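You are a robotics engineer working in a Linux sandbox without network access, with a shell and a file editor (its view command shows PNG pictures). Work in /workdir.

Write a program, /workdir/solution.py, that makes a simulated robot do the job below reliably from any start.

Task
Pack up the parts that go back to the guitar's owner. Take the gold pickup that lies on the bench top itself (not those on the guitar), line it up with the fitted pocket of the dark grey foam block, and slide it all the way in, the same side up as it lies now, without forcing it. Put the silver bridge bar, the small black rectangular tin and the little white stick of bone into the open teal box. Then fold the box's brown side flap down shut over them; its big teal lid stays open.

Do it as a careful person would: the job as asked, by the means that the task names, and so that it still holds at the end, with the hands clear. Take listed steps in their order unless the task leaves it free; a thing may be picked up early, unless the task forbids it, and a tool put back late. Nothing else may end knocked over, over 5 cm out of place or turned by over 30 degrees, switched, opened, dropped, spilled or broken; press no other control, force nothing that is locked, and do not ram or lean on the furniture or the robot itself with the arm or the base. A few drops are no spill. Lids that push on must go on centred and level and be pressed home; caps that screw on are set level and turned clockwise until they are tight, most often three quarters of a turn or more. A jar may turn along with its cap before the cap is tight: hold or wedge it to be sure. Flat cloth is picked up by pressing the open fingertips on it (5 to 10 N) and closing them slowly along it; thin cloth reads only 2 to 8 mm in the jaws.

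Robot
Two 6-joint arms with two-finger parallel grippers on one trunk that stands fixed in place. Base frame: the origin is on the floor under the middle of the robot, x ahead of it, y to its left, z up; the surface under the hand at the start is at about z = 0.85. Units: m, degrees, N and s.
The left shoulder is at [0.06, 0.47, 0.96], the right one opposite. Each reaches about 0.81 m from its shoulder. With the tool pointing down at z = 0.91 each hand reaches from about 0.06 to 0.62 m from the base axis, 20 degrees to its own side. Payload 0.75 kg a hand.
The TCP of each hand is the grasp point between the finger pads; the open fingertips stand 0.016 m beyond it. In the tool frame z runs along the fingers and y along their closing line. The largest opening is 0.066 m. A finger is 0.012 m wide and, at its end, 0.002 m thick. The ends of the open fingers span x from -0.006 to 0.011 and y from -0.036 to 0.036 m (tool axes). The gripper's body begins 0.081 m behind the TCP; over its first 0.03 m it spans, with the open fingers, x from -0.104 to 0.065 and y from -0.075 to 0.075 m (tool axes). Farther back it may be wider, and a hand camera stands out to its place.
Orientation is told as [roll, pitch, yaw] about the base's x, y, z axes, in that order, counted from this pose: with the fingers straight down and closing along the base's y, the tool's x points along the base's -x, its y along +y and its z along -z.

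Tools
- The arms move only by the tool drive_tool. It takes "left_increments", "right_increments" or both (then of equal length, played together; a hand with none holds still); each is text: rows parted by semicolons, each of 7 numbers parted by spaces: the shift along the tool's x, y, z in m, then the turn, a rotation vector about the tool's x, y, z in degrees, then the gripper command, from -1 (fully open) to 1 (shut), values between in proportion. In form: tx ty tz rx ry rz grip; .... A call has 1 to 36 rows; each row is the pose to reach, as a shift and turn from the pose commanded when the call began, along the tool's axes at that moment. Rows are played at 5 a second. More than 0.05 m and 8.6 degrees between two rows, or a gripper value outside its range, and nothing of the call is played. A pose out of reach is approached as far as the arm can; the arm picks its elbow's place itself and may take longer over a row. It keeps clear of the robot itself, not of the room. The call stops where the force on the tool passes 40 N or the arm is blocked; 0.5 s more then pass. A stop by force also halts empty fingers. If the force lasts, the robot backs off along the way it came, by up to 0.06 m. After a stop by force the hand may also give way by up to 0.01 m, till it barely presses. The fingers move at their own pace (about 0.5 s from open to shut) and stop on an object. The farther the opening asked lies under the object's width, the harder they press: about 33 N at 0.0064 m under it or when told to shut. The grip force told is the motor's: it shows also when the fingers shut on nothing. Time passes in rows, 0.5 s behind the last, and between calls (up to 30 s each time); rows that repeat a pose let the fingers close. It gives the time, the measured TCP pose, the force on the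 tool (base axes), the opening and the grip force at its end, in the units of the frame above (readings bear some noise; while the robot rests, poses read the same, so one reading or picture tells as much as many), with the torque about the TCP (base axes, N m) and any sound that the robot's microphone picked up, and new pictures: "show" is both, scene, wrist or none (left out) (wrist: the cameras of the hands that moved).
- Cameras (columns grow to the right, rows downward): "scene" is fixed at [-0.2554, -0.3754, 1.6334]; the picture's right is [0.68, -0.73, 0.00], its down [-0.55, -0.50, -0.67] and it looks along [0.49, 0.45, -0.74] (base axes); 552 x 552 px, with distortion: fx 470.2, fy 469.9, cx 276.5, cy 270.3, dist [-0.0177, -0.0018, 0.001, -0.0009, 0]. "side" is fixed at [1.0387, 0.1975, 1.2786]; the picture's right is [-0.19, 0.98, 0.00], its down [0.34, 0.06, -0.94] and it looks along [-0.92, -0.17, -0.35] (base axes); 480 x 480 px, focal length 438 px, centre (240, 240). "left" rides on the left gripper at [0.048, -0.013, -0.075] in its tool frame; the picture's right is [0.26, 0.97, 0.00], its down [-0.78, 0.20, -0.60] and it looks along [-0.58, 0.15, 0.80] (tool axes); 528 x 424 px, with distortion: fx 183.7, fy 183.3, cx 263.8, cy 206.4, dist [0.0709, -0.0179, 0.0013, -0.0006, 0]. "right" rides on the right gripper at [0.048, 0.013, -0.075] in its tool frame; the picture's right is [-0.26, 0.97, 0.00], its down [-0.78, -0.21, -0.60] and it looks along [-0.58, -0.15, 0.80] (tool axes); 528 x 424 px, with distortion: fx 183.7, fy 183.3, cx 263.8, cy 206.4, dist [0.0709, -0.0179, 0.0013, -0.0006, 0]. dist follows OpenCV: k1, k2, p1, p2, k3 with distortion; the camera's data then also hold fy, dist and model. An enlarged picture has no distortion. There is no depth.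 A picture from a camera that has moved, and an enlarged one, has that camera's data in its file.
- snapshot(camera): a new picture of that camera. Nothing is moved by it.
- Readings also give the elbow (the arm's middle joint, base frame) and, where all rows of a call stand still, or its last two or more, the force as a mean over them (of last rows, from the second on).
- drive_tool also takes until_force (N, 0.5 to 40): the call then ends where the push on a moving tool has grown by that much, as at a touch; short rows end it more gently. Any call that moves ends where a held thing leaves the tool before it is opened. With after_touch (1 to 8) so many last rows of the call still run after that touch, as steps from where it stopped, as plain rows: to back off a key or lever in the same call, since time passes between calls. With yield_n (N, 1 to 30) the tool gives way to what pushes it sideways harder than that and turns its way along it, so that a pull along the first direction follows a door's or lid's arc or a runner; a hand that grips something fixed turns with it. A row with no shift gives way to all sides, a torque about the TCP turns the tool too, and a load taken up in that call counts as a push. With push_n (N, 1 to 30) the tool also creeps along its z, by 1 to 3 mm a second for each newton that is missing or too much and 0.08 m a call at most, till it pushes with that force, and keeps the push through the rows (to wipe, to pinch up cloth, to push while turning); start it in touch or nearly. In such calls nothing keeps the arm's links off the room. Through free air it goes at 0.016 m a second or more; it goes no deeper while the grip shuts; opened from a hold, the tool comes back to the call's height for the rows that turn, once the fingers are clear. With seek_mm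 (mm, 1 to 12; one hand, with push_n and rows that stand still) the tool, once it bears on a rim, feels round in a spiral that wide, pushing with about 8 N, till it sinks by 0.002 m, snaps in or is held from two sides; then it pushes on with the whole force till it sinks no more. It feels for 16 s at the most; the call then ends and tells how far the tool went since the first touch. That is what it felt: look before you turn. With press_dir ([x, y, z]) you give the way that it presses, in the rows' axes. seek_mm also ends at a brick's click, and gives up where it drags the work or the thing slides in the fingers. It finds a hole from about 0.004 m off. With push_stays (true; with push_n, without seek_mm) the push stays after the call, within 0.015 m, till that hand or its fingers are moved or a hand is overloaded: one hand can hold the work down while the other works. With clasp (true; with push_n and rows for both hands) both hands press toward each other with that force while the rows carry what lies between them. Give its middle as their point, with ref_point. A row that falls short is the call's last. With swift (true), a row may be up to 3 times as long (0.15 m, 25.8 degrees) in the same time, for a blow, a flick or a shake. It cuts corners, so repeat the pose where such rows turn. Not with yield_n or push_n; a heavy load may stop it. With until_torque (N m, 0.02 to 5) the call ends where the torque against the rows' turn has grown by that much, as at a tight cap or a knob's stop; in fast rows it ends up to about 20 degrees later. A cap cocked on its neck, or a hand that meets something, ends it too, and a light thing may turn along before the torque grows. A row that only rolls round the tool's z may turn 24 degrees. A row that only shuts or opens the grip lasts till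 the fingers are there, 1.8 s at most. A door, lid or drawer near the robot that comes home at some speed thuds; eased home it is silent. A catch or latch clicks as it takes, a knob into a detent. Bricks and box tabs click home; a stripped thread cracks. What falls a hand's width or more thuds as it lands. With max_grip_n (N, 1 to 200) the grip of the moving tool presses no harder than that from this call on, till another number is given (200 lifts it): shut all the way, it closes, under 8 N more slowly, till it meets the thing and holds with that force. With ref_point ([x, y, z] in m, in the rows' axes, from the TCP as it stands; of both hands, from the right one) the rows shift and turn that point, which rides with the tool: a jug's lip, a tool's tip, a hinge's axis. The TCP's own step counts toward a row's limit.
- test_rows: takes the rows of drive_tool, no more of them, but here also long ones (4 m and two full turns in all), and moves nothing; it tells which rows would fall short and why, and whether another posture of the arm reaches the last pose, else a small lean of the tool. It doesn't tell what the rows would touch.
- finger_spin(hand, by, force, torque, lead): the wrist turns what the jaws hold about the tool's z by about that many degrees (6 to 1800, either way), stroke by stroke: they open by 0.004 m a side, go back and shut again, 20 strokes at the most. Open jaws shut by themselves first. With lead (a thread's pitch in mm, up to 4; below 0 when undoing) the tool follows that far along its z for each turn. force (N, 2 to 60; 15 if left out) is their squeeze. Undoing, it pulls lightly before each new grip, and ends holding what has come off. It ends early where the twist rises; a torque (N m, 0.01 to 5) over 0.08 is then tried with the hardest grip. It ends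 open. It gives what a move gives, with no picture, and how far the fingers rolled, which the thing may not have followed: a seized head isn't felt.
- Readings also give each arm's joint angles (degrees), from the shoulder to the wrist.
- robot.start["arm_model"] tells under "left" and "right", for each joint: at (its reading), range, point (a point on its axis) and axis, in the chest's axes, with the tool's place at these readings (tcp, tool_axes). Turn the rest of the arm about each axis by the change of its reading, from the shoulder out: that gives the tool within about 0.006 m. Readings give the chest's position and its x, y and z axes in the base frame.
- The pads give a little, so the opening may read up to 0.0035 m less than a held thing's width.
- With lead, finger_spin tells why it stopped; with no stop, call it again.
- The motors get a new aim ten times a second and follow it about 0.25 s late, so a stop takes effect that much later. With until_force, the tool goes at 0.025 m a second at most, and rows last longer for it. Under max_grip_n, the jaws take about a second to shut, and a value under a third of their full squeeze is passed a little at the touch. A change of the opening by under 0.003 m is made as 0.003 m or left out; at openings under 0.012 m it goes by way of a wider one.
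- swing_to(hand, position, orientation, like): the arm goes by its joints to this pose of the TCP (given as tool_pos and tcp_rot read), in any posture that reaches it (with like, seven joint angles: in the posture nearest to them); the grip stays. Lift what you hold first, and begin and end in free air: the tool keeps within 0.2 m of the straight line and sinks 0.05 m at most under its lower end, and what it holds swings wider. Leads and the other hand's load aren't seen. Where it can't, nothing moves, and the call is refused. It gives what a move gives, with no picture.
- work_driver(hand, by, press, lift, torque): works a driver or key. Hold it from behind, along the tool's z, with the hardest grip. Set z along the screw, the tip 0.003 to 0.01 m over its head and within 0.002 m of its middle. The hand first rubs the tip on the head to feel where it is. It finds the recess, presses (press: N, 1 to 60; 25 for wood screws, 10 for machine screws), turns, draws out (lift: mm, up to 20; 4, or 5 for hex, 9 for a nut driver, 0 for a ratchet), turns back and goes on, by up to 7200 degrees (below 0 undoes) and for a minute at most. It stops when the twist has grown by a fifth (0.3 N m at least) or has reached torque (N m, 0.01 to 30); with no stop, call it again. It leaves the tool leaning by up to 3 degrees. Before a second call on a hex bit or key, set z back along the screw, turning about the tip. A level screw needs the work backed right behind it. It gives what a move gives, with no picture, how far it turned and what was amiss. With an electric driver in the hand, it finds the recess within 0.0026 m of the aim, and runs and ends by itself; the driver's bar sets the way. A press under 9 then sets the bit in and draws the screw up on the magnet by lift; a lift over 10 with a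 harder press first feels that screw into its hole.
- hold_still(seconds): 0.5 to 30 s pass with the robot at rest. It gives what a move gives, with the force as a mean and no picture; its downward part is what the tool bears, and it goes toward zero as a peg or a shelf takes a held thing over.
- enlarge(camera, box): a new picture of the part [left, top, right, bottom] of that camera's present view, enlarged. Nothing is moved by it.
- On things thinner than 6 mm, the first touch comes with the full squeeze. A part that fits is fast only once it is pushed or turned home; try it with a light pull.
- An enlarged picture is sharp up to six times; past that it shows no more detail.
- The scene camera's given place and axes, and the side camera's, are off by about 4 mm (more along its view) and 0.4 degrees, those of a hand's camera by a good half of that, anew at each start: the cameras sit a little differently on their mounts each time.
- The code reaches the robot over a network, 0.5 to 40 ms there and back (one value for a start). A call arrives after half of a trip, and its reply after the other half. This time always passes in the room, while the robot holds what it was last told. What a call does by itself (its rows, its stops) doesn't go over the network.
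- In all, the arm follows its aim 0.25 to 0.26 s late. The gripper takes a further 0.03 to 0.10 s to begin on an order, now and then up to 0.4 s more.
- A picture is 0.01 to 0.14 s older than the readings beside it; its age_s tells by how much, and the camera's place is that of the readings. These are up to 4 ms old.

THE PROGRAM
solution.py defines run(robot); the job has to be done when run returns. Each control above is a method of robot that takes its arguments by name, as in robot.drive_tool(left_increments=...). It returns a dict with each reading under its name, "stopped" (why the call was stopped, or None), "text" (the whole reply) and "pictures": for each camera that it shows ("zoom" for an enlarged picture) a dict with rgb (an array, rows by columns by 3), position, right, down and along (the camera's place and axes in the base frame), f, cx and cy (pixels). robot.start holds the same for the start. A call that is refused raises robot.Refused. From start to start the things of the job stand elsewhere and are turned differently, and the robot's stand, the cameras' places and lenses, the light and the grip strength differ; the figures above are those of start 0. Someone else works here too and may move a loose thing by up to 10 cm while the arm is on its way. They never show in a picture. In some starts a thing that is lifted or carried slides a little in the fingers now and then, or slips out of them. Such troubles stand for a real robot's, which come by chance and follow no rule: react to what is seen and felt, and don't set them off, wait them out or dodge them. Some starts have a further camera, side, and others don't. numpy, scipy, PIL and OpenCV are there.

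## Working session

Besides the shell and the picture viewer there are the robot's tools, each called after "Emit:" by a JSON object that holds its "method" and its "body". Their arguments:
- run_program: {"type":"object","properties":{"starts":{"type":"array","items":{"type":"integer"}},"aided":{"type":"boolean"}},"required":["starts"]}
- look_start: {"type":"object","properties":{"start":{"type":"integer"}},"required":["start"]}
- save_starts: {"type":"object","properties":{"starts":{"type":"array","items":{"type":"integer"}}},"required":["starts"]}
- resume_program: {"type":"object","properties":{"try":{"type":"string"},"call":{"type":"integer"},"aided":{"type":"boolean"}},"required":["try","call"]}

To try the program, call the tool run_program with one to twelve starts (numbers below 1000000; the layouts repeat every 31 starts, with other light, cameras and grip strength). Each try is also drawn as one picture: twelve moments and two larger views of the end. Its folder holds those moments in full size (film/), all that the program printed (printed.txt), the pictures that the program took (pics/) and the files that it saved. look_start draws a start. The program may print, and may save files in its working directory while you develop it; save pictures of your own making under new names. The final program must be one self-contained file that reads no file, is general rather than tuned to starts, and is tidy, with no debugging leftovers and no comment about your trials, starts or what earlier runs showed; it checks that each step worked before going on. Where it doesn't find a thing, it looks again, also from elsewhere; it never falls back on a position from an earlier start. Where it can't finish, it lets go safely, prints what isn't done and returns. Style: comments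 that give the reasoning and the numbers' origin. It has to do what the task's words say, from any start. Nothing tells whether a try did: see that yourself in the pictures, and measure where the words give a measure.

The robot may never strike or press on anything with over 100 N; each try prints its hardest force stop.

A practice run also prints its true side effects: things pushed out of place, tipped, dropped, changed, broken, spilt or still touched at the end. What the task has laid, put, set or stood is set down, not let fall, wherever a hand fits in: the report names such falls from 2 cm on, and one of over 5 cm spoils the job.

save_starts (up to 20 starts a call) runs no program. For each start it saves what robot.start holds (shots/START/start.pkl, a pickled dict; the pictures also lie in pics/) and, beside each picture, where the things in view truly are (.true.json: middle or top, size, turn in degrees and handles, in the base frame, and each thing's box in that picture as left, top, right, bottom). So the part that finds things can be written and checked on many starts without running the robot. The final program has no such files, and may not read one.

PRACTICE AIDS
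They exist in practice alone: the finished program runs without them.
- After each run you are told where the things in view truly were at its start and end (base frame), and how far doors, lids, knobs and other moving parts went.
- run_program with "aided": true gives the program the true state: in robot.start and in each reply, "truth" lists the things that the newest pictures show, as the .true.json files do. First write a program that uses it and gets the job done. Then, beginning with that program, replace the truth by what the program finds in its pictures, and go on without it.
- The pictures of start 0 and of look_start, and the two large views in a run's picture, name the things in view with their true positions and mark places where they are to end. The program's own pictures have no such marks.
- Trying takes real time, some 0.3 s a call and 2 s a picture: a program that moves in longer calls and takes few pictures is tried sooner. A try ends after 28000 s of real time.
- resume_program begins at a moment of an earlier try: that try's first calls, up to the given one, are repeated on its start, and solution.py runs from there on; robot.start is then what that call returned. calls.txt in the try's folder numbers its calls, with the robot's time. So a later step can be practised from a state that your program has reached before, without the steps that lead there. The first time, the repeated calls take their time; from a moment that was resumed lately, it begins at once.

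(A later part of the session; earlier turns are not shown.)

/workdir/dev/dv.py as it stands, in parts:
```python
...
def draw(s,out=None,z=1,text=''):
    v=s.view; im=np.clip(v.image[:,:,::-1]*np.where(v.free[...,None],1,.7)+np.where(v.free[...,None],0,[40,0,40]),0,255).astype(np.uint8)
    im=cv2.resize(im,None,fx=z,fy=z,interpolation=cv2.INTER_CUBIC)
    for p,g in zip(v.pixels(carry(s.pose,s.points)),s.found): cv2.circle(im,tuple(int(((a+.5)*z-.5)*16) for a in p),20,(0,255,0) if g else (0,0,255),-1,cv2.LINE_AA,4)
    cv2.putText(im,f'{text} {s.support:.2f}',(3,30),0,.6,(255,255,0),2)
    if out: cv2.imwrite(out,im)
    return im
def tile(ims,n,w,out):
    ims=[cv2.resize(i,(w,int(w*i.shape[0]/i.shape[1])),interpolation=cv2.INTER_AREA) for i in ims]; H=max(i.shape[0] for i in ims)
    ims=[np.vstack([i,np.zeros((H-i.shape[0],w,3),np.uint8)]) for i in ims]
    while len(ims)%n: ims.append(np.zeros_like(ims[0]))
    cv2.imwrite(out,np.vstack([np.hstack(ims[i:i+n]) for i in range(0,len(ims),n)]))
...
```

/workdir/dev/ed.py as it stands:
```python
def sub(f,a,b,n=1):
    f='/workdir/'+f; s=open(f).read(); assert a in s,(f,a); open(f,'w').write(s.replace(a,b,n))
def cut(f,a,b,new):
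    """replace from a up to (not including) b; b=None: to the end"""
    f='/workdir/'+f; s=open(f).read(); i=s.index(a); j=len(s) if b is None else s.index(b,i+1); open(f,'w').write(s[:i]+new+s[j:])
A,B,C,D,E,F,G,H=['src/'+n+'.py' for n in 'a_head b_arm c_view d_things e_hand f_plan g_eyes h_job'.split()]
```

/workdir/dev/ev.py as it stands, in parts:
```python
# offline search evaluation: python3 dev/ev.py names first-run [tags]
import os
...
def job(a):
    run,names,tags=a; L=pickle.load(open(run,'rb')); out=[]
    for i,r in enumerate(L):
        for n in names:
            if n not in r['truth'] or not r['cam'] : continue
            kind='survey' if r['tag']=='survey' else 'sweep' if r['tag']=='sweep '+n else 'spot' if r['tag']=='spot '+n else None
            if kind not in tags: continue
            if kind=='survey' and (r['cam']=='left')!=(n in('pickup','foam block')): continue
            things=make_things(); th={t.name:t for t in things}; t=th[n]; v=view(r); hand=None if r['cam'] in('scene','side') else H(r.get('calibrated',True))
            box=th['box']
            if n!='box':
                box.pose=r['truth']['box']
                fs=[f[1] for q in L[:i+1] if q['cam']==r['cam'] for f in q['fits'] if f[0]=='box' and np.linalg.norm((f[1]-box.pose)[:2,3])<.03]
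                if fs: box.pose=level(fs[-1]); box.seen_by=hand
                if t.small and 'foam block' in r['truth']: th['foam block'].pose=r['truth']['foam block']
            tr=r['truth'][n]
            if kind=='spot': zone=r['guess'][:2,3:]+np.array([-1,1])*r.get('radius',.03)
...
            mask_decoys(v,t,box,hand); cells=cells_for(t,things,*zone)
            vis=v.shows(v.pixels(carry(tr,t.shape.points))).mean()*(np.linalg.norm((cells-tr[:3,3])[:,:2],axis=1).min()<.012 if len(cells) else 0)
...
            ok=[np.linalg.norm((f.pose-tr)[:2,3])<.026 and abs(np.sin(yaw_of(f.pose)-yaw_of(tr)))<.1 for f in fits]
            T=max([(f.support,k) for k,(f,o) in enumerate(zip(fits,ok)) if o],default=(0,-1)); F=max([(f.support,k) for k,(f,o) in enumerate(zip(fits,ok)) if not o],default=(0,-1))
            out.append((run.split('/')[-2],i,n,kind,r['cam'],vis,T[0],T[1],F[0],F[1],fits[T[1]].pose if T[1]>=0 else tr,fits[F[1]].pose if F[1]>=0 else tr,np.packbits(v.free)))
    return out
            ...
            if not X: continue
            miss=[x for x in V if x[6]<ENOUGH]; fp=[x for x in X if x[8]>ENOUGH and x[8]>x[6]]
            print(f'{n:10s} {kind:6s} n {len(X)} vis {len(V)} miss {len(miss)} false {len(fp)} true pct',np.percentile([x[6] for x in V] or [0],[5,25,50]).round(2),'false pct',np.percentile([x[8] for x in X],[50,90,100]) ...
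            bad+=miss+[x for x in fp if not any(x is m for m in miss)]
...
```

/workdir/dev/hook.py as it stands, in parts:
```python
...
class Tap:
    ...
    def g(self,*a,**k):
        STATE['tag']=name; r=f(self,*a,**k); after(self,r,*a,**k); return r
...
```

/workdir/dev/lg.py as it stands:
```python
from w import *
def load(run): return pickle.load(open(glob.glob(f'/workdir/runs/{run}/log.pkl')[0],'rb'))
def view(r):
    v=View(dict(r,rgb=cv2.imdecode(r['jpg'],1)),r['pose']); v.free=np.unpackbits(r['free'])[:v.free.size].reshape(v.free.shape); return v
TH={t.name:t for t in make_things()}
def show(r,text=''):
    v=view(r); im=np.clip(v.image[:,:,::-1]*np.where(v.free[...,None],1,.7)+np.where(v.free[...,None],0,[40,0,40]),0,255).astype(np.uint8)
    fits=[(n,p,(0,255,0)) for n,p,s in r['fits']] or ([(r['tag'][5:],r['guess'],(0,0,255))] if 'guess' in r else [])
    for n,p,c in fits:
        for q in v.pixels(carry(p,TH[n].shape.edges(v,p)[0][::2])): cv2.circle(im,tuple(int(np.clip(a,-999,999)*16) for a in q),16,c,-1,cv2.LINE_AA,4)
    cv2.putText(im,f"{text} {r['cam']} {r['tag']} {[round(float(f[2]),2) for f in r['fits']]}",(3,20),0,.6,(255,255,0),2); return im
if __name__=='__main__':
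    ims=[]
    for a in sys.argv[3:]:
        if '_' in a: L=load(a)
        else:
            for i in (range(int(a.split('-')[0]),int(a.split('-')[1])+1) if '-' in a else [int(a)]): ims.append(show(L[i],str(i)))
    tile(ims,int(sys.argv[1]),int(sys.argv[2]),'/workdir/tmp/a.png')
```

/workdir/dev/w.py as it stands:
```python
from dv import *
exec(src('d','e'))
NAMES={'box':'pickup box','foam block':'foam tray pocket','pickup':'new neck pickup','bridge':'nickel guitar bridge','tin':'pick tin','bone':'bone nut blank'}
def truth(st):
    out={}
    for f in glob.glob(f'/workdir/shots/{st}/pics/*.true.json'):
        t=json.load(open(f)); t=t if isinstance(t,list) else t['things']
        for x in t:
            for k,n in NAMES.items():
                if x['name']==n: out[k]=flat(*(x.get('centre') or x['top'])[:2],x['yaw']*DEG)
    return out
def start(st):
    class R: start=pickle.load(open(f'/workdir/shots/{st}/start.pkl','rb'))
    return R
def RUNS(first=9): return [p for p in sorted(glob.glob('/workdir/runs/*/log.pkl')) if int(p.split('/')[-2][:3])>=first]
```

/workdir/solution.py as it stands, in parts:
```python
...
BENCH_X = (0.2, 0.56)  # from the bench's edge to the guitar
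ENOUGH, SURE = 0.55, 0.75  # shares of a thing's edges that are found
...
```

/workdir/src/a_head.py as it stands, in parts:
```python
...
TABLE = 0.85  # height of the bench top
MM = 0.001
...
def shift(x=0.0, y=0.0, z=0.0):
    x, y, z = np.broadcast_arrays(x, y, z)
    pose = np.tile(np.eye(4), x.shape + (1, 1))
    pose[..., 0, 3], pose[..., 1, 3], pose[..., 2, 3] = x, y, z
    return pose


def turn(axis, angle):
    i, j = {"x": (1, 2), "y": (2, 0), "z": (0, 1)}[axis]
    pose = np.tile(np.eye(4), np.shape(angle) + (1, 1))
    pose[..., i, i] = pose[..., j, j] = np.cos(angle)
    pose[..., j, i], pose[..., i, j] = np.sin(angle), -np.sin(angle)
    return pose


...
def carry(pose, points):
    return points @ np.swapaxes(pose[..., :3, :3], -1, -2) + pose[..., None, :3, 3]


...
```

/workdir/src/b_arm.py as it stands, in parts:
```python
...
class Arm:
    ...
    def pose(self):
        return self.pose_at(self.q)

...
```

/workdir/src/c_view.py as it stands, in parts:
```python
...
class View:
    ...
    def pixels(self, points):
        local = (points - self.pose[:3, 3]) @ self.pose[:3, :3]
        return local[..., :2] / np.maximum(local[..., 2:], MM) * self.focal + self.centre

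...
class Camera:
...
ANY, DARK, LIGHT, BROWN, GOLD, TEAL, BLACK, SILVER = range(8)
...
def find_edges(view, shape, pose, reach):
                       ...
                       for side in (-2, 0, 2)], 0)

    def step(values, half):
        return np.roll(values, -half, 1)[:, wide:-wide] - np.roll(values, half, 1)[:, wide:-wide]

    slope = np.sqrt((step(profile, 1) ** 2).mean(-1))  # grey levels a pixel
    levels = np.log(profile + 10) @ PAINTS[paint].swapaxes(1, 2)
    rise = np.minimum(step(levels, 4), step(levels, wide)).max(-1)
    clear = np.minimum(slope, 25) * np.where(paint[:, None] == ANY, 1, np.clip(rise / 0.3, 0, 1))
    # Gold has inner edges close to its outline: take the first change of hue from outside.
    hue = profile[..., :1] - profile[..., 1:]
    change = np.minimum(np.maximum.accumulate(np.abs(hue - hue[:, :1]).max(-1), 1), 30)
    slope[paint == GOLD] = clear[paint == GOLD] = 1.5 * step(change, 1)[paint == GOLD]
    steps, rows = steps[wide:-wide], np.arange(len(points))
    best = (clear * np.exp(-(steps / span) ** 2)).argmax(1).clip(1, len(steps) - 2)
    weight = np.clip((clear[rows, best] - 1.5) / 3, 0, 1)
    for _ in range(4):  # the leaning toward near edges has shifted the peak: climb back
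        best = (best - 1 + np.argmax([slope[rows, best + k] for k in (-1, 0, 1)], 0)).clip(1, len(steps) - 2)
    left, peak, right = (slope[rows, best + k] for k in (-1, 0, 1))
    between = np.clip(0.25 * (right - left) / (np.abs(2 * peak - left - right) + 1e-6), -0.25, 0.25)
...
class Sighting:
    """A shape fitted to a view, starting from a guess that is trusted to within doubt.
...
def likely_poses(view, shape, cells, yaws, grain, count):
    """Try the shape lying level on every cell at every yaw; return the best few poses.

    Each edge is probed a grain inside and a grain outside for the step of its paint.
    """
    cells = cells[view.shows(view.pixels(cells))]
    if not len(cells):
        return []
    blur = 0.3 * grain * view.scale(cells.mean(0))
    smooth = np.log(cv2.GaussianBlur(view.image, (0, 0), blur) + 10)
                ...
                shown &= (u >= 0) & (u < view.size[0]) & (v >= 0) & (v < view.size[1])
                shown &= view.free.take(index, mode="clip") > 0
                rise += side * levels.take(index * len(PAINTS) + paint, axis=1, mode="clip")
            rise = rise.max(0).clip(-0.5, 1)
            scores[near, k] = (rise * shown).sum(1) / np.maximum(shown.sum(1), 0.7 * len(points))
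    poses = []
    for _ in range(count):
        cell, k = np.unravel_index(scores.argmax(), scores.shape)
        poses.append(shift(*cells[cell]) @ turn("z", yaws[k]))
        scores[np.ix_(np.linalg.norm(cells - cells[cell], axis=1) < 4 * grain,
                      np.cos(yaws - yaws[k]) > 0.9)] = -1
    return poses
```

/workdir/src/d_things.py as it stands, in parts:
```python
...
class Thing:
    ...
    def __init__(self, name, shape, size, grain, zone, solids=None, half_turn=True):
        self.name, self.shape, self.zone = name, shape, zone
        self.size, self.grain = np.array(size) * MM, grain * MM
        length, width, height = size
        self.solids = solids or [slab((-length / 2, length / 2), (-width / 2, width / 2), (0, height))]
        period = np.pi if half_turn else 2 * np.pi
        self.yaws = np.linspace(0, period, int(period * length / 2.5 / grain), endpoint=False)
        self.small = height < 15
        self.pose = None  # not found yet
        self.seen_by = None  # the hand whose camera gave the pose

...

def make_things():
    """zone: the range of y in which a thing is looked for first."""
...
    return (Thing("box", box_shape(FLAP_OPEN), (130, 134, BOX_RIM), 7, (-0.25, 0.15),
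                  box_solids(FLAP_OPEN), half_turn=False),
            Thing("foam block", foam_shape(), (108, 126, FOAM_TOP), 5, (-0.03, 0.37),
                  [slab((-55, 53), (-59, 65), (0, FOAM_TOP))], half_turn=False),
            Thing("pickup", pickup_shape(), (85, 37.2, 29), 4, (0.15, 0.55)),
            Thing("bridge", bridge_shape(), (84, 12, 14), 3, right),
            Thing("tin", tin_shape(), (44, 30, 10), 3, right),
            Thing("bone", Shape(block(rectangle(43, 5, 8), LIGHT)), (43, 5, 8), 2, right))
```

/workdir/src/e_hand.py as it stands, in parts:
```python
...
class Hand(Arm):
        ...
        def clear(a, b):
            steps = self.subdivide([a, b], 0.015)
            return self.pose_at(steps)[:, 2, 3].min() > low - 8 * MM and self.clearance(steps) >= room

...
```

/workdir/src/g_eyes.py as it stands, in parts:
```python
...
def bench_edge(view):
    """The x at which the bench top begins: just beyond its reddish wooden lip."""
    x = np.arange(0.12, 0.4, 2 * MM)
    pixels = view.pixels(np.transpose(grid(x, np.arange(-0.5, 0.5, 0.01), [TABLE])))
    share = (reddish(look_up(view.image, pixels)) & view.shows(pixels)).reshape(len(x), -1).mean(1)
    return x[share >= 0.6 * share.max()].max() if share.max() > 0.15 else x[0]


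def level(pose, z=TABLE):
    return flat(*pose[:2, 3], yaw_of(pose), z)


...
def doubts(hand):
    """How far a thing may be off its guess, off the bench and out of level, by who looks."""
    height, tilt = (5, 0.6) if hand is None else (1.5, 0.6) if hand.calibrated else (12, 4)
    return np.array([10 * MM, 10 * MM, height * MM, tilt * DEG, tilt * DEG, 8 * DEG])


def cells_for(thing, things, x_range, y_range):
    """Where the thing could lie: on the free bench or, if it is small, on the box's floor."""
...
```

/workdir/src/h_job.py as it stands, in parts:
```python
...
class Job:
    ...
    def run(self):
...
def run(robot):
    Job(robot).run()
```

```bash
cd /workdir/dev && python3 - <<'E'
from ed import *
sub(C,"""    clear = np.minimum(slope, 25) * np.where(paint[:, None] == ANY, 1, np.clip(rise / 0.3, 0, 1))
""","""    clear = np.minimum(slope, 25) * np.where(paint[:, None] == ANY, 1, np.clip(rise / 0.3, 0, 1))
    # Silver's spots are far clearer than its outline and must not draw it inward.
    clear[paint == SILVER] = np.minimum(clear[paint == SILVER], 6) * np.exp(-0.3 * steps[wide:-wide] / span)
""")
sub(C,"""        poses.append(shift(*cells[cell]) @ turn("z", yaws[k]))
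""","""        poses.append((shift(*cells[cell]) @ turn("z", yaws[k]), scores[cell, k]))
""")
sub(C,"return the best few poses.","return the best few poses and scores.")
sub(D,'''def make_things():
    """zone: the range of y in which a thing is looked for first."""
    right = (-0.5, -0.02)
''','''def make_things(edge):
    """A zone holds the ranges of x and y in which a thing is looked for first."""
    free = (edge - 0.01, edge + 0.29)  # from the bench's edge up to the guitar and its mat
    right = (free, (-0.5, -0.02))
''')
sub(D,"7, (-0.25, 0.15),","7, (free, (-0.25, 0.15)),"); sub(D,"5, (-0.03, 0.37),","5, (free, (-0.03, 0.37)),"); sub(D,"4, (0.15, 0.55)),","4, (free, (0.15, 0.55))),")
sub(D,"self.name, self.shape, self.zone = name, shape, zone","self.name, self.shape, self.zone = name, shape, np.array(zone)")
sub('dev/lg.py','make_things()','make_things(.22)')
sub('dev/ev.py',"things=make_things();","things=make_things(edge);")
sub('dev/ev.py',"out=[]\n","out=[]; edge=bench_edge(Camera(start(int(run.split('/')[-2][9:])%31),'scene').plain)\n")
sub('dev/ev.py',"else: zone=r.get('zone') or (BENCH_X,t.zone)","else: zone=np.array(r['zone'] if 'zone' in r and hand else t.zone)\n            zone[0]=np.clip(zone[0],*t.zone[0])")
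sub('dev/ev.py',"fits=[Sighting(v,t.shape,p,doubts(hand),1.5*t.grain) for p in likely_poses(v,t.shape,cells,t.yaws,t.grain,5)]","LP=likely_poses(v,t.shape,cells,t.yaws,t.grain,5); fits=[Sighting(v,t.shape,p,doubts(hand),1.5*t.grain) for p,_ in LP]\n            for f,(_,c) in zip(fits,LP): f.c=c")
sub('dev/ev.py',"T=max([(f.support,k)","T=max([(f.support+f.c,k)"); sub('dev/ev.py',"F=max([(f.support,k)","F=max([(f.support+f.c,k)")
sub('dev/ev.py',"vis,T[0],T[1],F[0],F[1],","vis,fits[T[1]].support if T[1]>=0 else 0,T[1],fits[F[1]].support if F[1]>=0 else 0,F[1],")
sub('dev/ev.py',"np.packbits(v.free)))","np.packbits(v.free),T[0],F[0]))")
sub('dev/ev.py',"x[8]>x[6]]","x[14]>x[13]]")
sub('dev/ev.py',"np.percentile([x[8] for x in X],[50,90,100]).round(2))","np.percentile([x[8] for x in X],[50,90,100]).round(2),'coarse T',np.percentile([x[13]-x[6] for x in V if x[6]] or [0],[0,10,50]).round(2),'F',np.percentile([x[14]-x[8] for x in X if x[8]>ENOUGH] or [0],[50,90,100]).round(2))")
E
cd ..; export OMP_NUM_THREADS=1; time python3 dev/ev.py bridge,bone 9 sweep,survey,spot
```

```text
bridge     sweep  n 10 vis 9 miss 1 false 1 true pct [0.52 0.68 0.69] false pct [0.5  0.61 0.74] coarse T [0.3  0.42 0.51] F [0.36 0.54 0.61]
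bridge     survey n 12 vis 9 miss 0 false 0 true pct [0.65 0.79 0.93] false pct [0.55 0.59 0.63] coarse T [0.4  0.4  0.61] F [0.41 0.52 0.53]
bridge     spot   n 61 vis 20 miss 1 false 0 true pct [0.87 0.92 0.95] false pct [0.23 0.73 0.86] coarse T [0.67 0.7  0.76] F [0.68 0.75 0.77]
bone       sweep  n 7 vis 7 miss 4 false 2 true pct [0.   0.23 0.49] false pct [0.47 0.71 0.73] coarse T [0.62 0.69 0.9 ] F [0.8  0.94 0.98]
bone       survey n 12 vis 10 miss 3 false 4 true pct [0.22 0.58 0.93] false pct [0.66 0.77 0.79] coarse T [0.82 0.83 0.87] F [0.79 0.84 0.85]
bone       spot   n 44 vis 24 miss 0 false 3 true pct [0.65 0.71 0.88] false pct [0.16 0.56 0.67] coarse T [0.5  0.67 0.91] F [0.65 0.76 0.77]
real	1m28.083s
user	2m21.944s
sys	0m0.929s
```

View /workdir/tmp/a.png

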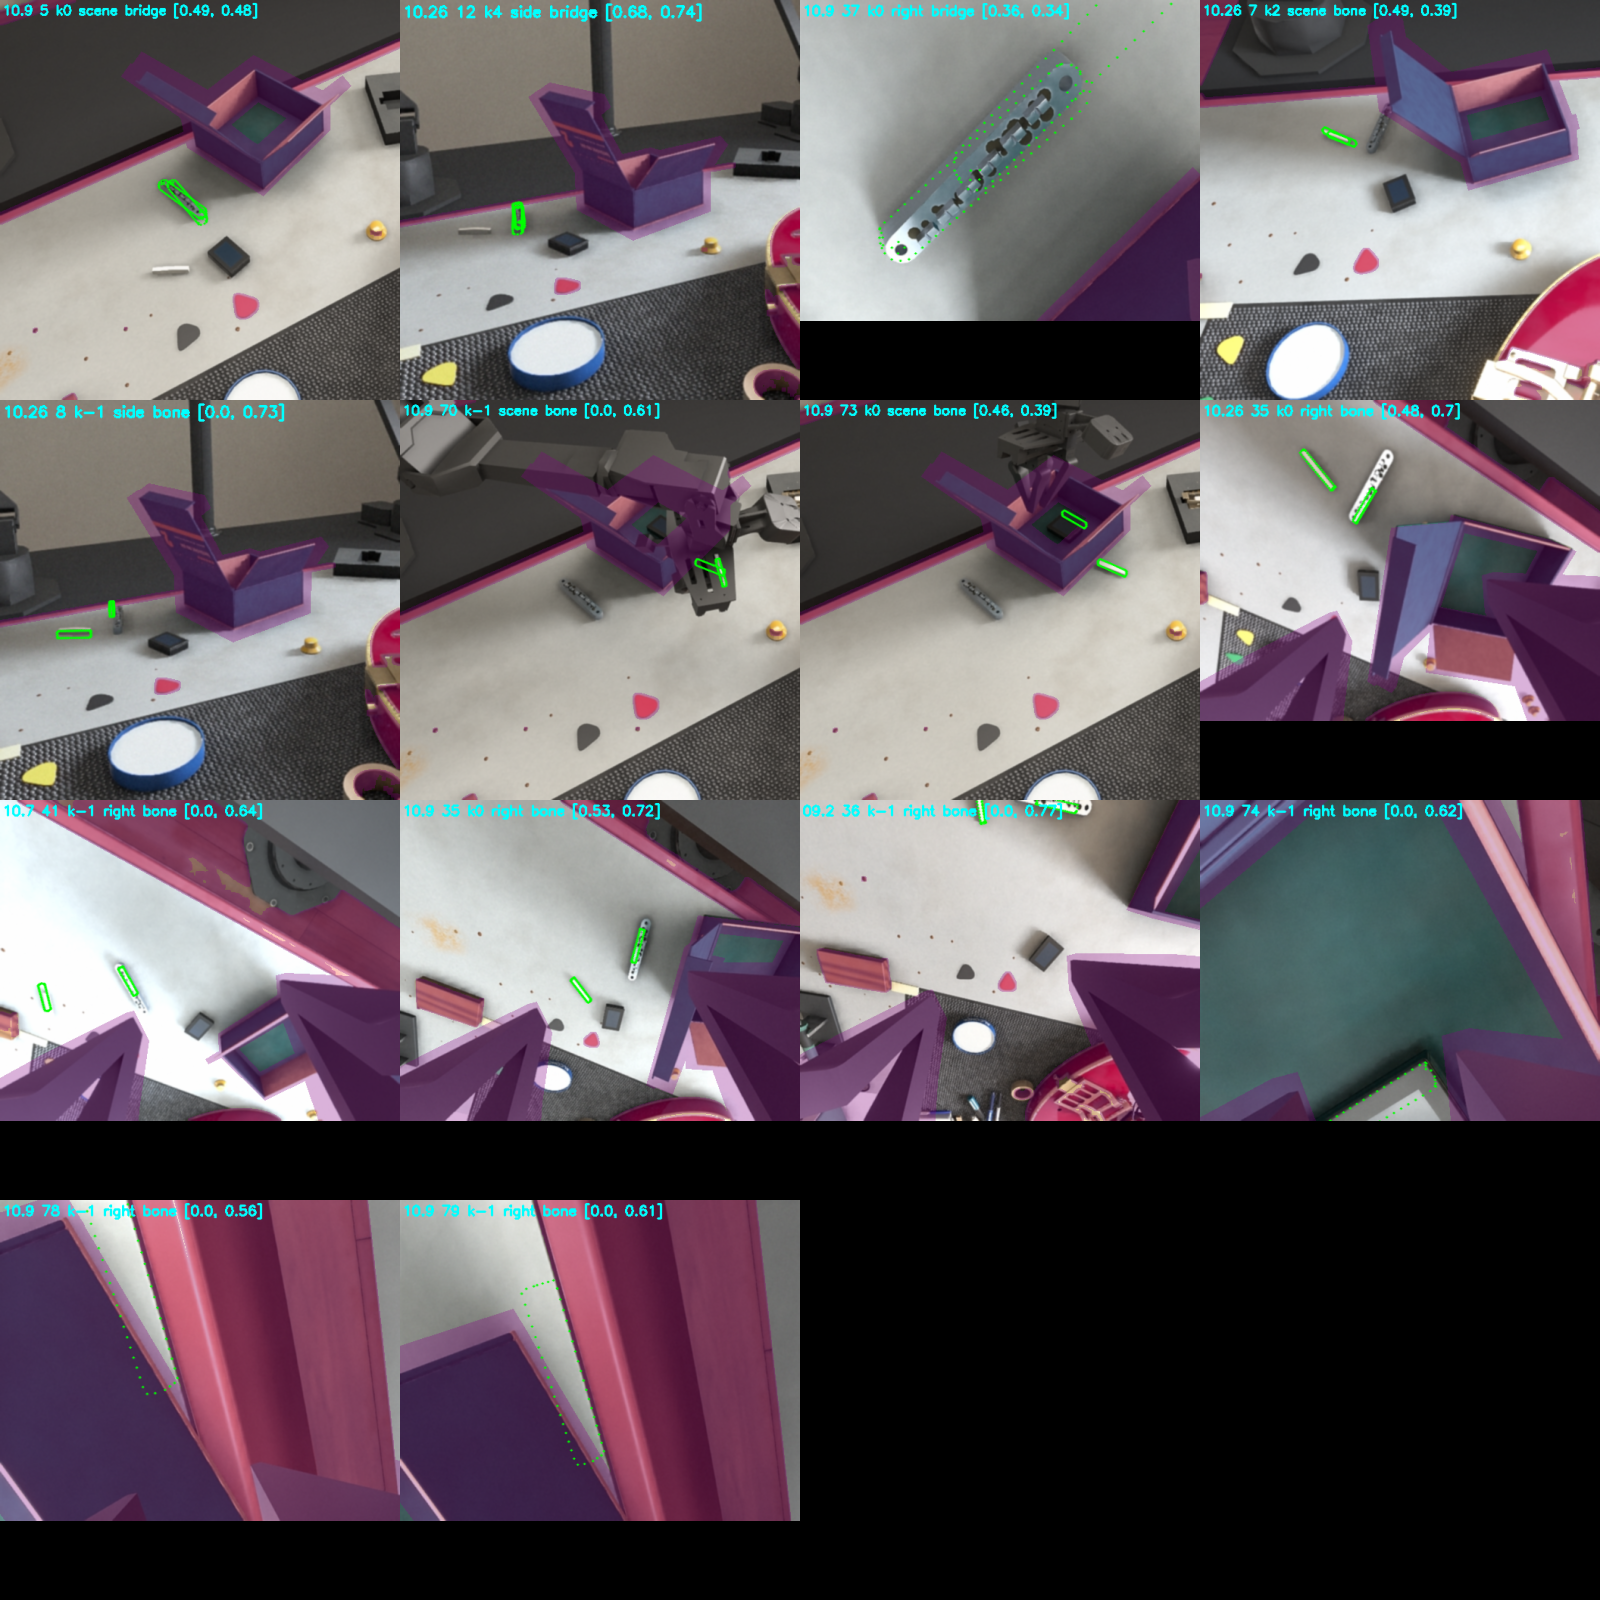

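```bash
cd /workdir && cat > dev/one.py <<'E'
from lg import *
exec(src('f','g'))
class H: calibrated=True
ims=[]
for a in sys.argv[1:]:
    if '_' in a: L=load(a); continue
    r=L[int(a)]; n=r['tag'][5:]; t=TH[n]; v=view(r); g=r['fits'][0][1] if r['fits'] else r['guess']
    fits=[Sighting(v,t.shape,p,doubts(H),1.5*t.grain) for p in [level(g,TABLE+(.003 if g[2,3]>TABLE+.0025 and t.small and np.linalg.norm((g-r['truth']['box'])[:2,3])<.07 else 0))]+[p for p,_ in likely_poses(v,t.shape,cells_for(t,[],*(g[:2,3:]+(-.03,.03))),t.yaws,t.grain,5)]]
    f=max(fits,key=lambda f:f.support); im=draw(f,z=1,text=a); p=v.pixels(carry(f.pose,t.shape.points)); c=(p.min(0)+p.max(0))/2; h=int(np.ptp(p,axis=0).max()/2+15)
    ims.append(cv2.getRectSubPix(im,(2*h,2*h),tuple(c.astype(float)))); print(a,n,round(f.support,2),(f.pose[2,3]-TABLE)/MM)
tile(ims,4,400,'/workdir/tmp/a.png')
E
grep -h 'spot bone' runs/010_start7/printed.txt runs/010_start17/printed.txt runs/009_start2/printed.txt| cut -c1-40; python3 dev/one.py 010_start9 37 41 66 010_start26 68 010_start7 45 66 67 68
```

```text
  [45] t156 r spot bone 0.70 d[12.6  0.4
  [66] t273 r spot bone 0.64 d[0.1 0.  0
  [67] t276 r spot bone 0.67 d[-0.1  0.1
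  [68] t279 r spot bone 0.70 d[-1.  -0.1
  [71] t321 r spot bone 0.95 d[ 1.8  1.1
  [39] t132 r spot bone 0.88 d[ -2.1 -10
  [51] t210 r spot bone 0.89 d[0.2 2.  0
  [52] t213 r spot bone 0.87 d[-0.3  0.2
  [53] t215 r spot bone 0.73 d[0.7 0.3 0
  [56] t251 r spot bone 0.94 d[ 1.8  0.2
  [39] t107 r spot bone 0.75 d[-2.2  3.2
  [49] t149 r spot bone NONE
  [50] t153 r spot bone 0.79 d[-4.2  1.2
  [51] t155 r spot bone 0.85 d[-2.3 -0.3
  [52] t158 r spot bone 0.60 d[-0.7  0.1
  [54] t179 r spot bone 0.70 d[-0.5  0.5
37 bridge 0.67 -0.17156581429356166
41 bone 0.91 1.338878167332358
66 bone 0.9 2.1056485706252293
68 bone 0.73 0.38586890714631394
45 bone 0.71 -0.3175941622329814
66 bone 0.64 0.3227936148687549
67 bone 0.67 1.3028912283434835
68 bone 0.7 1.0363753736806203
```

View /workdir/tmp/a.png

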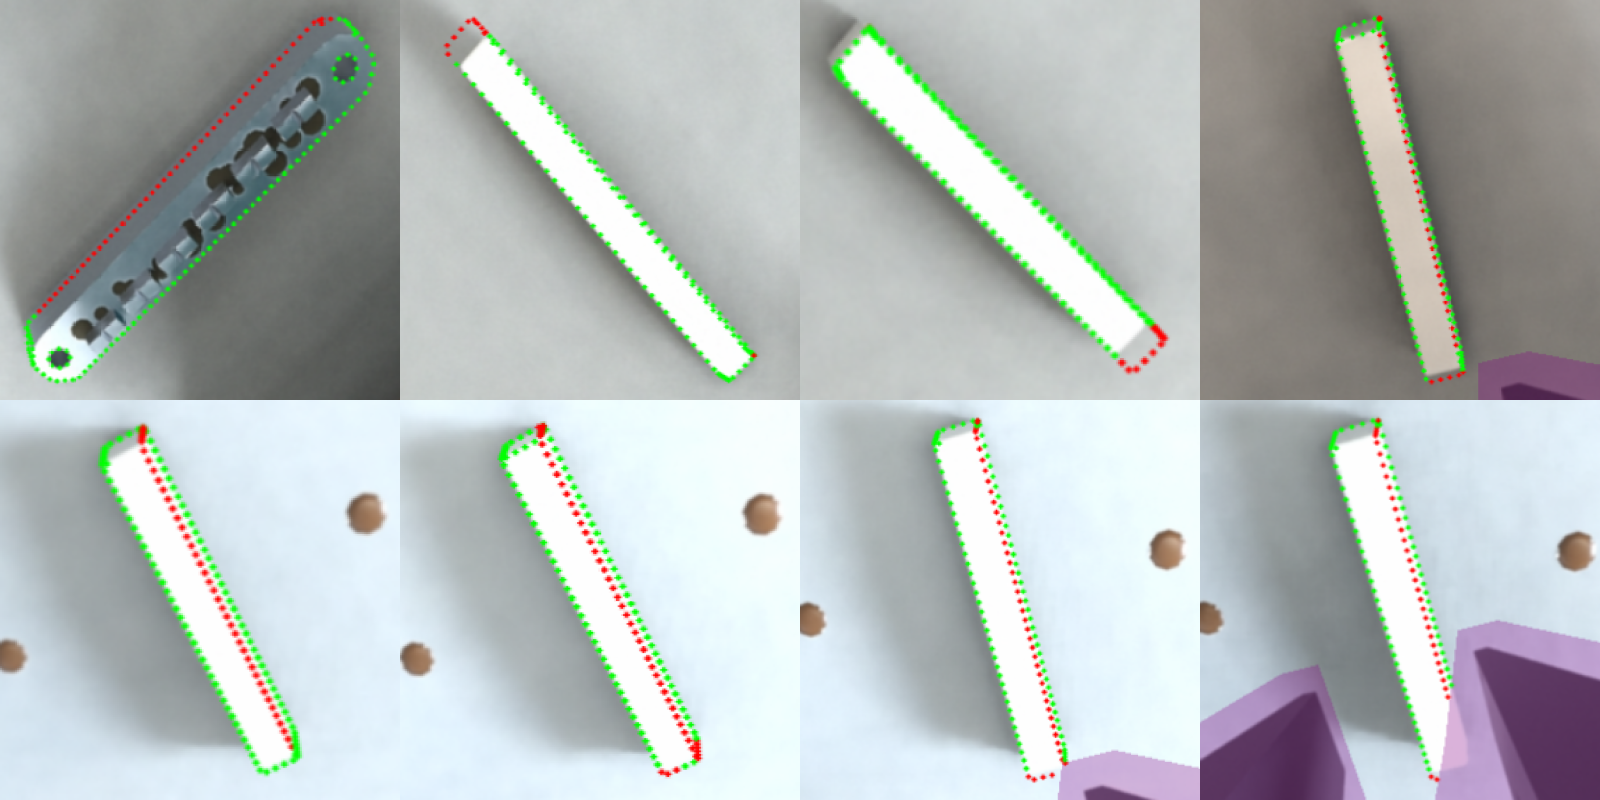

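View /workdir/tmp/a.png

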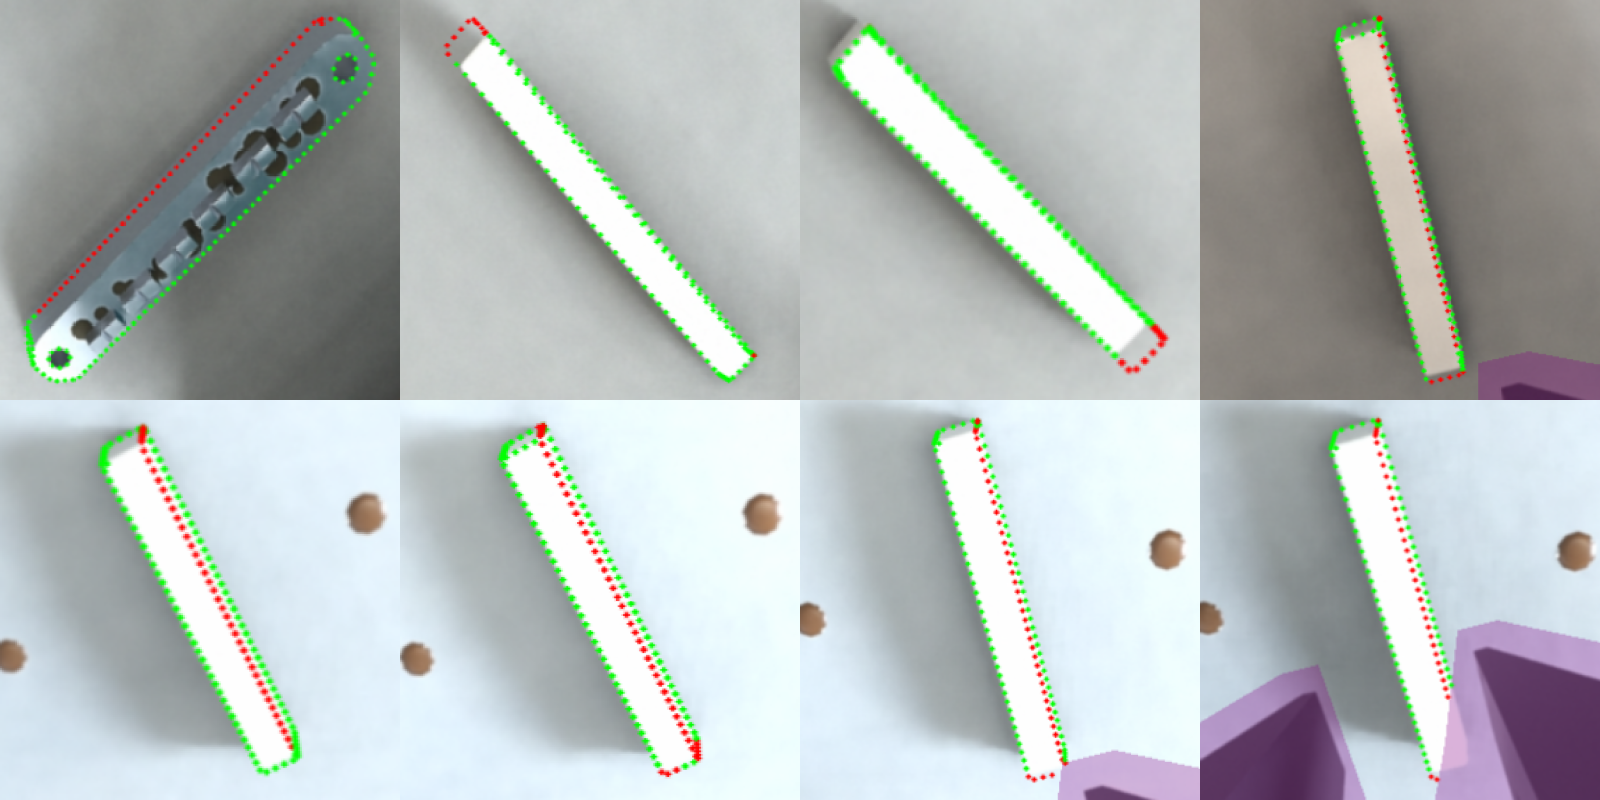

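```bash
cd /workdir; sed -i "s/and t.small else \[\])/and t.small else ())/" dev/ev.py; export OMP_NUM_THREADS=1; time python3 dev/ev.py box,foam,pickup,bridge,tin,bone 9 sweep,survey,spot
```

```text
box        sweep  n 8 ok 8 miss 0 false 0 support [0. 0. 0.] false  cpu 2.5
box        survey n 12 ok 3 miss 0 false 2 support [0. 0. 0.] false  cpu 1.7
box        spot   n 66 ok 64 miss 2 false 0 support [0.57 0.7  0.78] false [] cpu 0.4
foam block sweep  n 8 ok 7 miss 1 false 1 support [0. 0. 0.] false  cpu 2.7
foam block survey n 12 ok 8 miss 0 false 0 support [0. 0. 0.] false  cpu 2.0
foam block spot   n 42 ok 42 miss 0 false 0 support [0.64 0.7  0.96] false [] cpu 0.3
pickup     sweep  n 8 ok 8 miss 0 false 0 support [0. 0. 0.] false  cpu 1.6
pickup     survey n 12 ok 9 miss 0 false 1 support [0. 0. 0.] false  cpu 1.6
pickup     spot   n 23 ok 21 miss 2 false 0 support [0.86 0.88 0.93] false [] cpu 0.1
bridge     sweep  n 10 ok 8 miss 1 false 1 support [0. 0. 0.] false  cpu 2.4
bridge     survey n 12 ok 10 miss 1 false 1 support [0. 0. 0.] false  cpu 2.3
bridge     spot   n 61 ok 24 miss 0 false 8 support [0.67 0.76 0.93] false [1.0, 1.0, 1.0, 1.0, 1.0] cpu 0.3
tin        sweep  n 7 ok 5 miss 0 false 2 support [0. 0. 0.] false  cpu 1.2
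tin        survey n 12 ok 11 miss 0 false 1 support [0. 0. 0.] false  cpu 1.1
tin        spot   n 36 ok 28 miss 2 false 0 support [0.76 0.85 1.  ] false [] cpu 0.1
bone       sweep  n 7 ok 5 miss 2 false 1 support [0. 0. 0.] false  cpu 2.9
bone       survey n 12 ok 11 miss 0 false 0 support [0. 0. 0.] false  cpu 2.6
bone       spot   n 44 ok 29 miss 1 false 3 support [0.72 0.78 0.9 ] false [0.56, 0.59, 0.61] cpu 0.2
real	3m15.682s
user	5m42.991s
sys	0m1.702s
```

View /workdir/tmp/a.png

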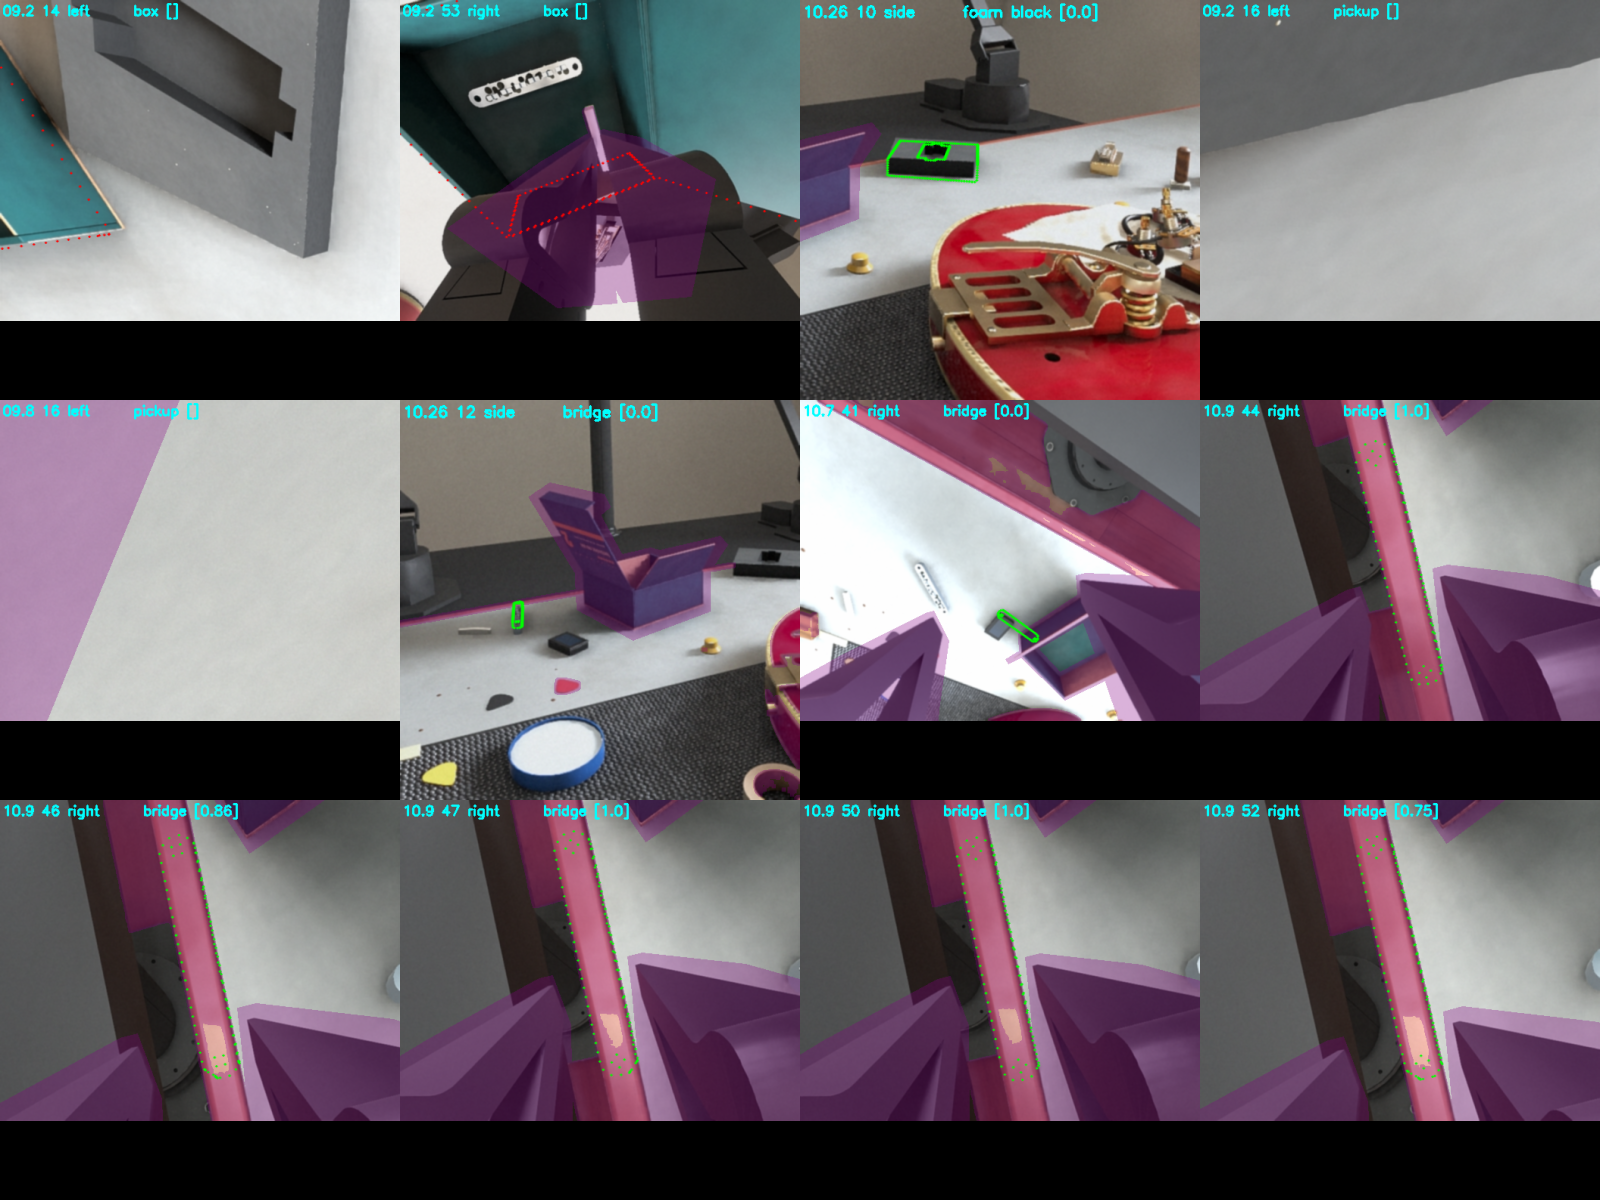

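```bash
cd /workdir; sed -n '/== seat_pickup/,/== calibrate/p' runs/010_start7/printed.txt | cut -c1-190; sed -n '/== seat_pickup/,/== calibrate/p' runs/010_start17/printed.txt | grep -E 'load|contact' | cut -c1-190; sed -n '/== pack..*tin/,/== pack..*bone/p' runs/010_start17/printed.txt | cut -c1-120; sed -n '1,3p;40,44p' runs/010_start7/calls.txt | cut -c1-200
```

```text
== seat_pickup [] t 66.6 cpu 35
  [19] t71 l spot pickup 0.87 d[2.5 6.7 1.1] err [ 0.9 11.7  1.1] yaw 1.1
  grip 49 -> 48.9
  [20] t76 l spot pickup 0.88 d[-0.3 -0.8  0.5] err [ 0.6 11.   0.5] yaw 0.9
  [21] t78 l spot pickup 0.89 d[ 0.1 -0.3 -0.3] err [ 0.7 10.7 -0.3] yaw 1.0
  contact move miss [-0.   0.2 -1.4] F [3.1, -1.0, 5.5]
  grip 0 -> 36.3
  [22] load 0.92 hold [  0.5   0.1 -10.2] [ 0.2 -0.3 -0.2] in foam [  56.1 -117.5   70.2] [   0.5   -0.3 -124.6] ([0.921, 0.95], 0)
   truth moved pickup [   4. -131.] yaw -55 [0.901, 0.944] 11
  [23] t88 l spot foam block 1.00 d[-0.7 -0.3 -0.5] err [ 3.3 12.  -0.5] yaw 1.9
  [24] load 0.64 hold [ 1.1  0.2 -9.5] [ 0.3 -1.6 -0.3] in foam [-1.2 -2.5 57.2] [ 10.1  -7.  180. ] ([0.901, 0.944], 11)
  [25] t94 l spot foam block 0.63 d[ 0.3 -0.1 -0.7] err [ 3.6 11.9 -0.7] yaw 2.0
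  [26] load 0.74 hold [  0.7   0.5 -10.3] [ 0.6 -0.8 -0.2] in foam [-0.7 -1.7 35.8] [ 10.6  -4.8 179.9] ([0.881, 0.922], 11)
  contact move miss [-0.4  0.8 -5.9] F [-1.4, -0.2, 5.1]
  [27] t101 l spot foam block 0.61 d[-0.1  0.2 -0.8] err [ 3.5 12.1 -0.8] yaw 1.9
  [28] load 0.78 hold [  0.5   0.5 -10.2] [ 0.6 -0.4 -0. ] in foam [ 1.2  2.6 23.6] [  -0.3   -0.4 -179.7] ([0.875, 0.905], 1)
Trouble: the pickup caught on the pocket's rim.
  grip 0 -> 36.3
  [29] load 0.86 hold [  0.5   0.4 -10.1] [ 0.6 -0.1 -0.1] in foam [ 0.   2.7 58.5] [  -0.2   -0.1 -179.5] ([0.909, 0.94], 1)
   truth moved pickup [2. 2.] yaw 0 [0.904, 0.946] 10
  [30] t106 l spot foam block 0.75 d[ 0.4 -0.1 -0.3] err [ 3.9 12.  -0.3] yaw 1.9
  [31] load 0.83 hold [  0.5   0.3 -10. ] [ 0.4  0.1 -0.1] in foam [ 0.9 -1.7 59.6] [   9.3    4.8 -180. ] ([0.904, 0.946], 10)
  [32] t111 l spot foam block 0.69 d[-0.1 -0.  -0.7] err [ 3.8 12.  -0.7] yaw 1.8
  [33] load 0.84 hold [  0.5   0.4 -10. ] [ 0.6 -0.  -0.1] in foam [ 1.9 -2.8 37.4] [  10.3    5.5 -179.7] ([0.881, 0.925], 11)
  contact move miss [ 0.4 -1.4  6. ] F [4.2, -4.5, -6.5]
   truth moved pickup [ 2. -2.] yaw 0 [0.862, 0.893] 1
  [34] t121 l spot foam block 0.57 d[-0.1 -1.3 -2.2] err [ 3.7 11.7 -2.2] yaw 1.5
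  [35] load 0.71 hold [  0.7   0.5 -10.4] [ 0.8 -0.4 -0.2] in foam [-0.8 -0.7 11.2] [   0.2    0.2 -179.6] ([0.862, 0.893], 1)
  grip 49 -> 49.3
  [36] t124 l spot pickup 0.91 d[-1.7  1.8  0. ] err [ 3.2 11.9  4. ] yaw 1.7
  grip 66 -> 65.9
== calibrate ['box'] t 130.2 cpu 40
  contact move miss [-0.4  0.4 -0.2] F [3.6, -2.0, 6.4]
  [23] load 0.95 hold [-0.3 -0.1 -8.3] [   0.    -0.3 -179.9] in foam [177.6 111.6  69.1] [ 0.8 -0.2 39.4] ([0.92, 0.95], 0)
  [25] load 0.84 hold [-0.4  0.  -8.1] [  -0.3    0.  -179.9] in foam [ 3.6 -1.8 57.2] [-10.4  -5.6   0.2] ([0.901, 0.945], 12)
  [27] load 0.84 hold [-0.3  0.1 -8.1] [  -0.4    0.2 -179.9] in foam [ 1.1 -2.8 36.8] [-10.1  -5.7   0.1] ([0.88, 0.924], 12)
  contact move miss [ 0.6 -0.5 -0.5] F [-12.2, 9.1, -0.7]
  [29] load 0.76 hold [-0.2  0.1 -8.2] [  -0.2    0.2 -179.9] in foam [-1.1  0.6 18. ] [ 0.1  0.2 -0.2] ([0.869, 0.899], 0)
== pack ['tin'] t 169.3 cpu 45
  [46] t176 r spot tin 0.95 d[-0.7  1.1 -0.7] err [-3.9 -6.2 -0.7] yaw -1.1
  grip 42 -> 42.2
  [47] t181 r spot tin 0.55 d[-0.5 -0.9 -0.5] err [-4.4 -7.  -0.5] yaw -2.7
  [48] t183 r spot tin 0.73 d[-0.1  1.1  0.8] err [-4.5 -5.9  0.8] yaw -0.8
  contact move miss [1.6 0.2 0.2] F [0.4, 2.3, 5.6]
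  grip 0 -> 30.0
   truth moved tin [-19. 146.] yaw 134 [0.924, 0.938] 10
  [49] t198 r spot box 0.75 d[ 0.8 -2.8 -0.1] err [-1.7 -6.3 -0.1] yaw -0.7
  contact move miss [-1.  -0.9 -8.5] F [4.3, 5.7, 6.3]
  grip 39 -> 38.8
  grip 54 -> 53.8
   truth moved tin [ 3. -1.] yaw -1 [0.853, 0.861] 0
  [50] t207 r spot tin 0.83 d[ 2.1  2.6 -2.1] err [-1.1 -6.4  0.9] yaw -0.9
== pack ['bone'] t 206.8 cpu 48
1 3.5 s drive_tool
2 6.6 s drive_tool
3 6.6 s enlarge
40 84.8 s drive_tool
41 84.8 s enlarge
42 87.5 s drive_tool
43 87.5 s enlarge
44 87.6 s enlarge
```

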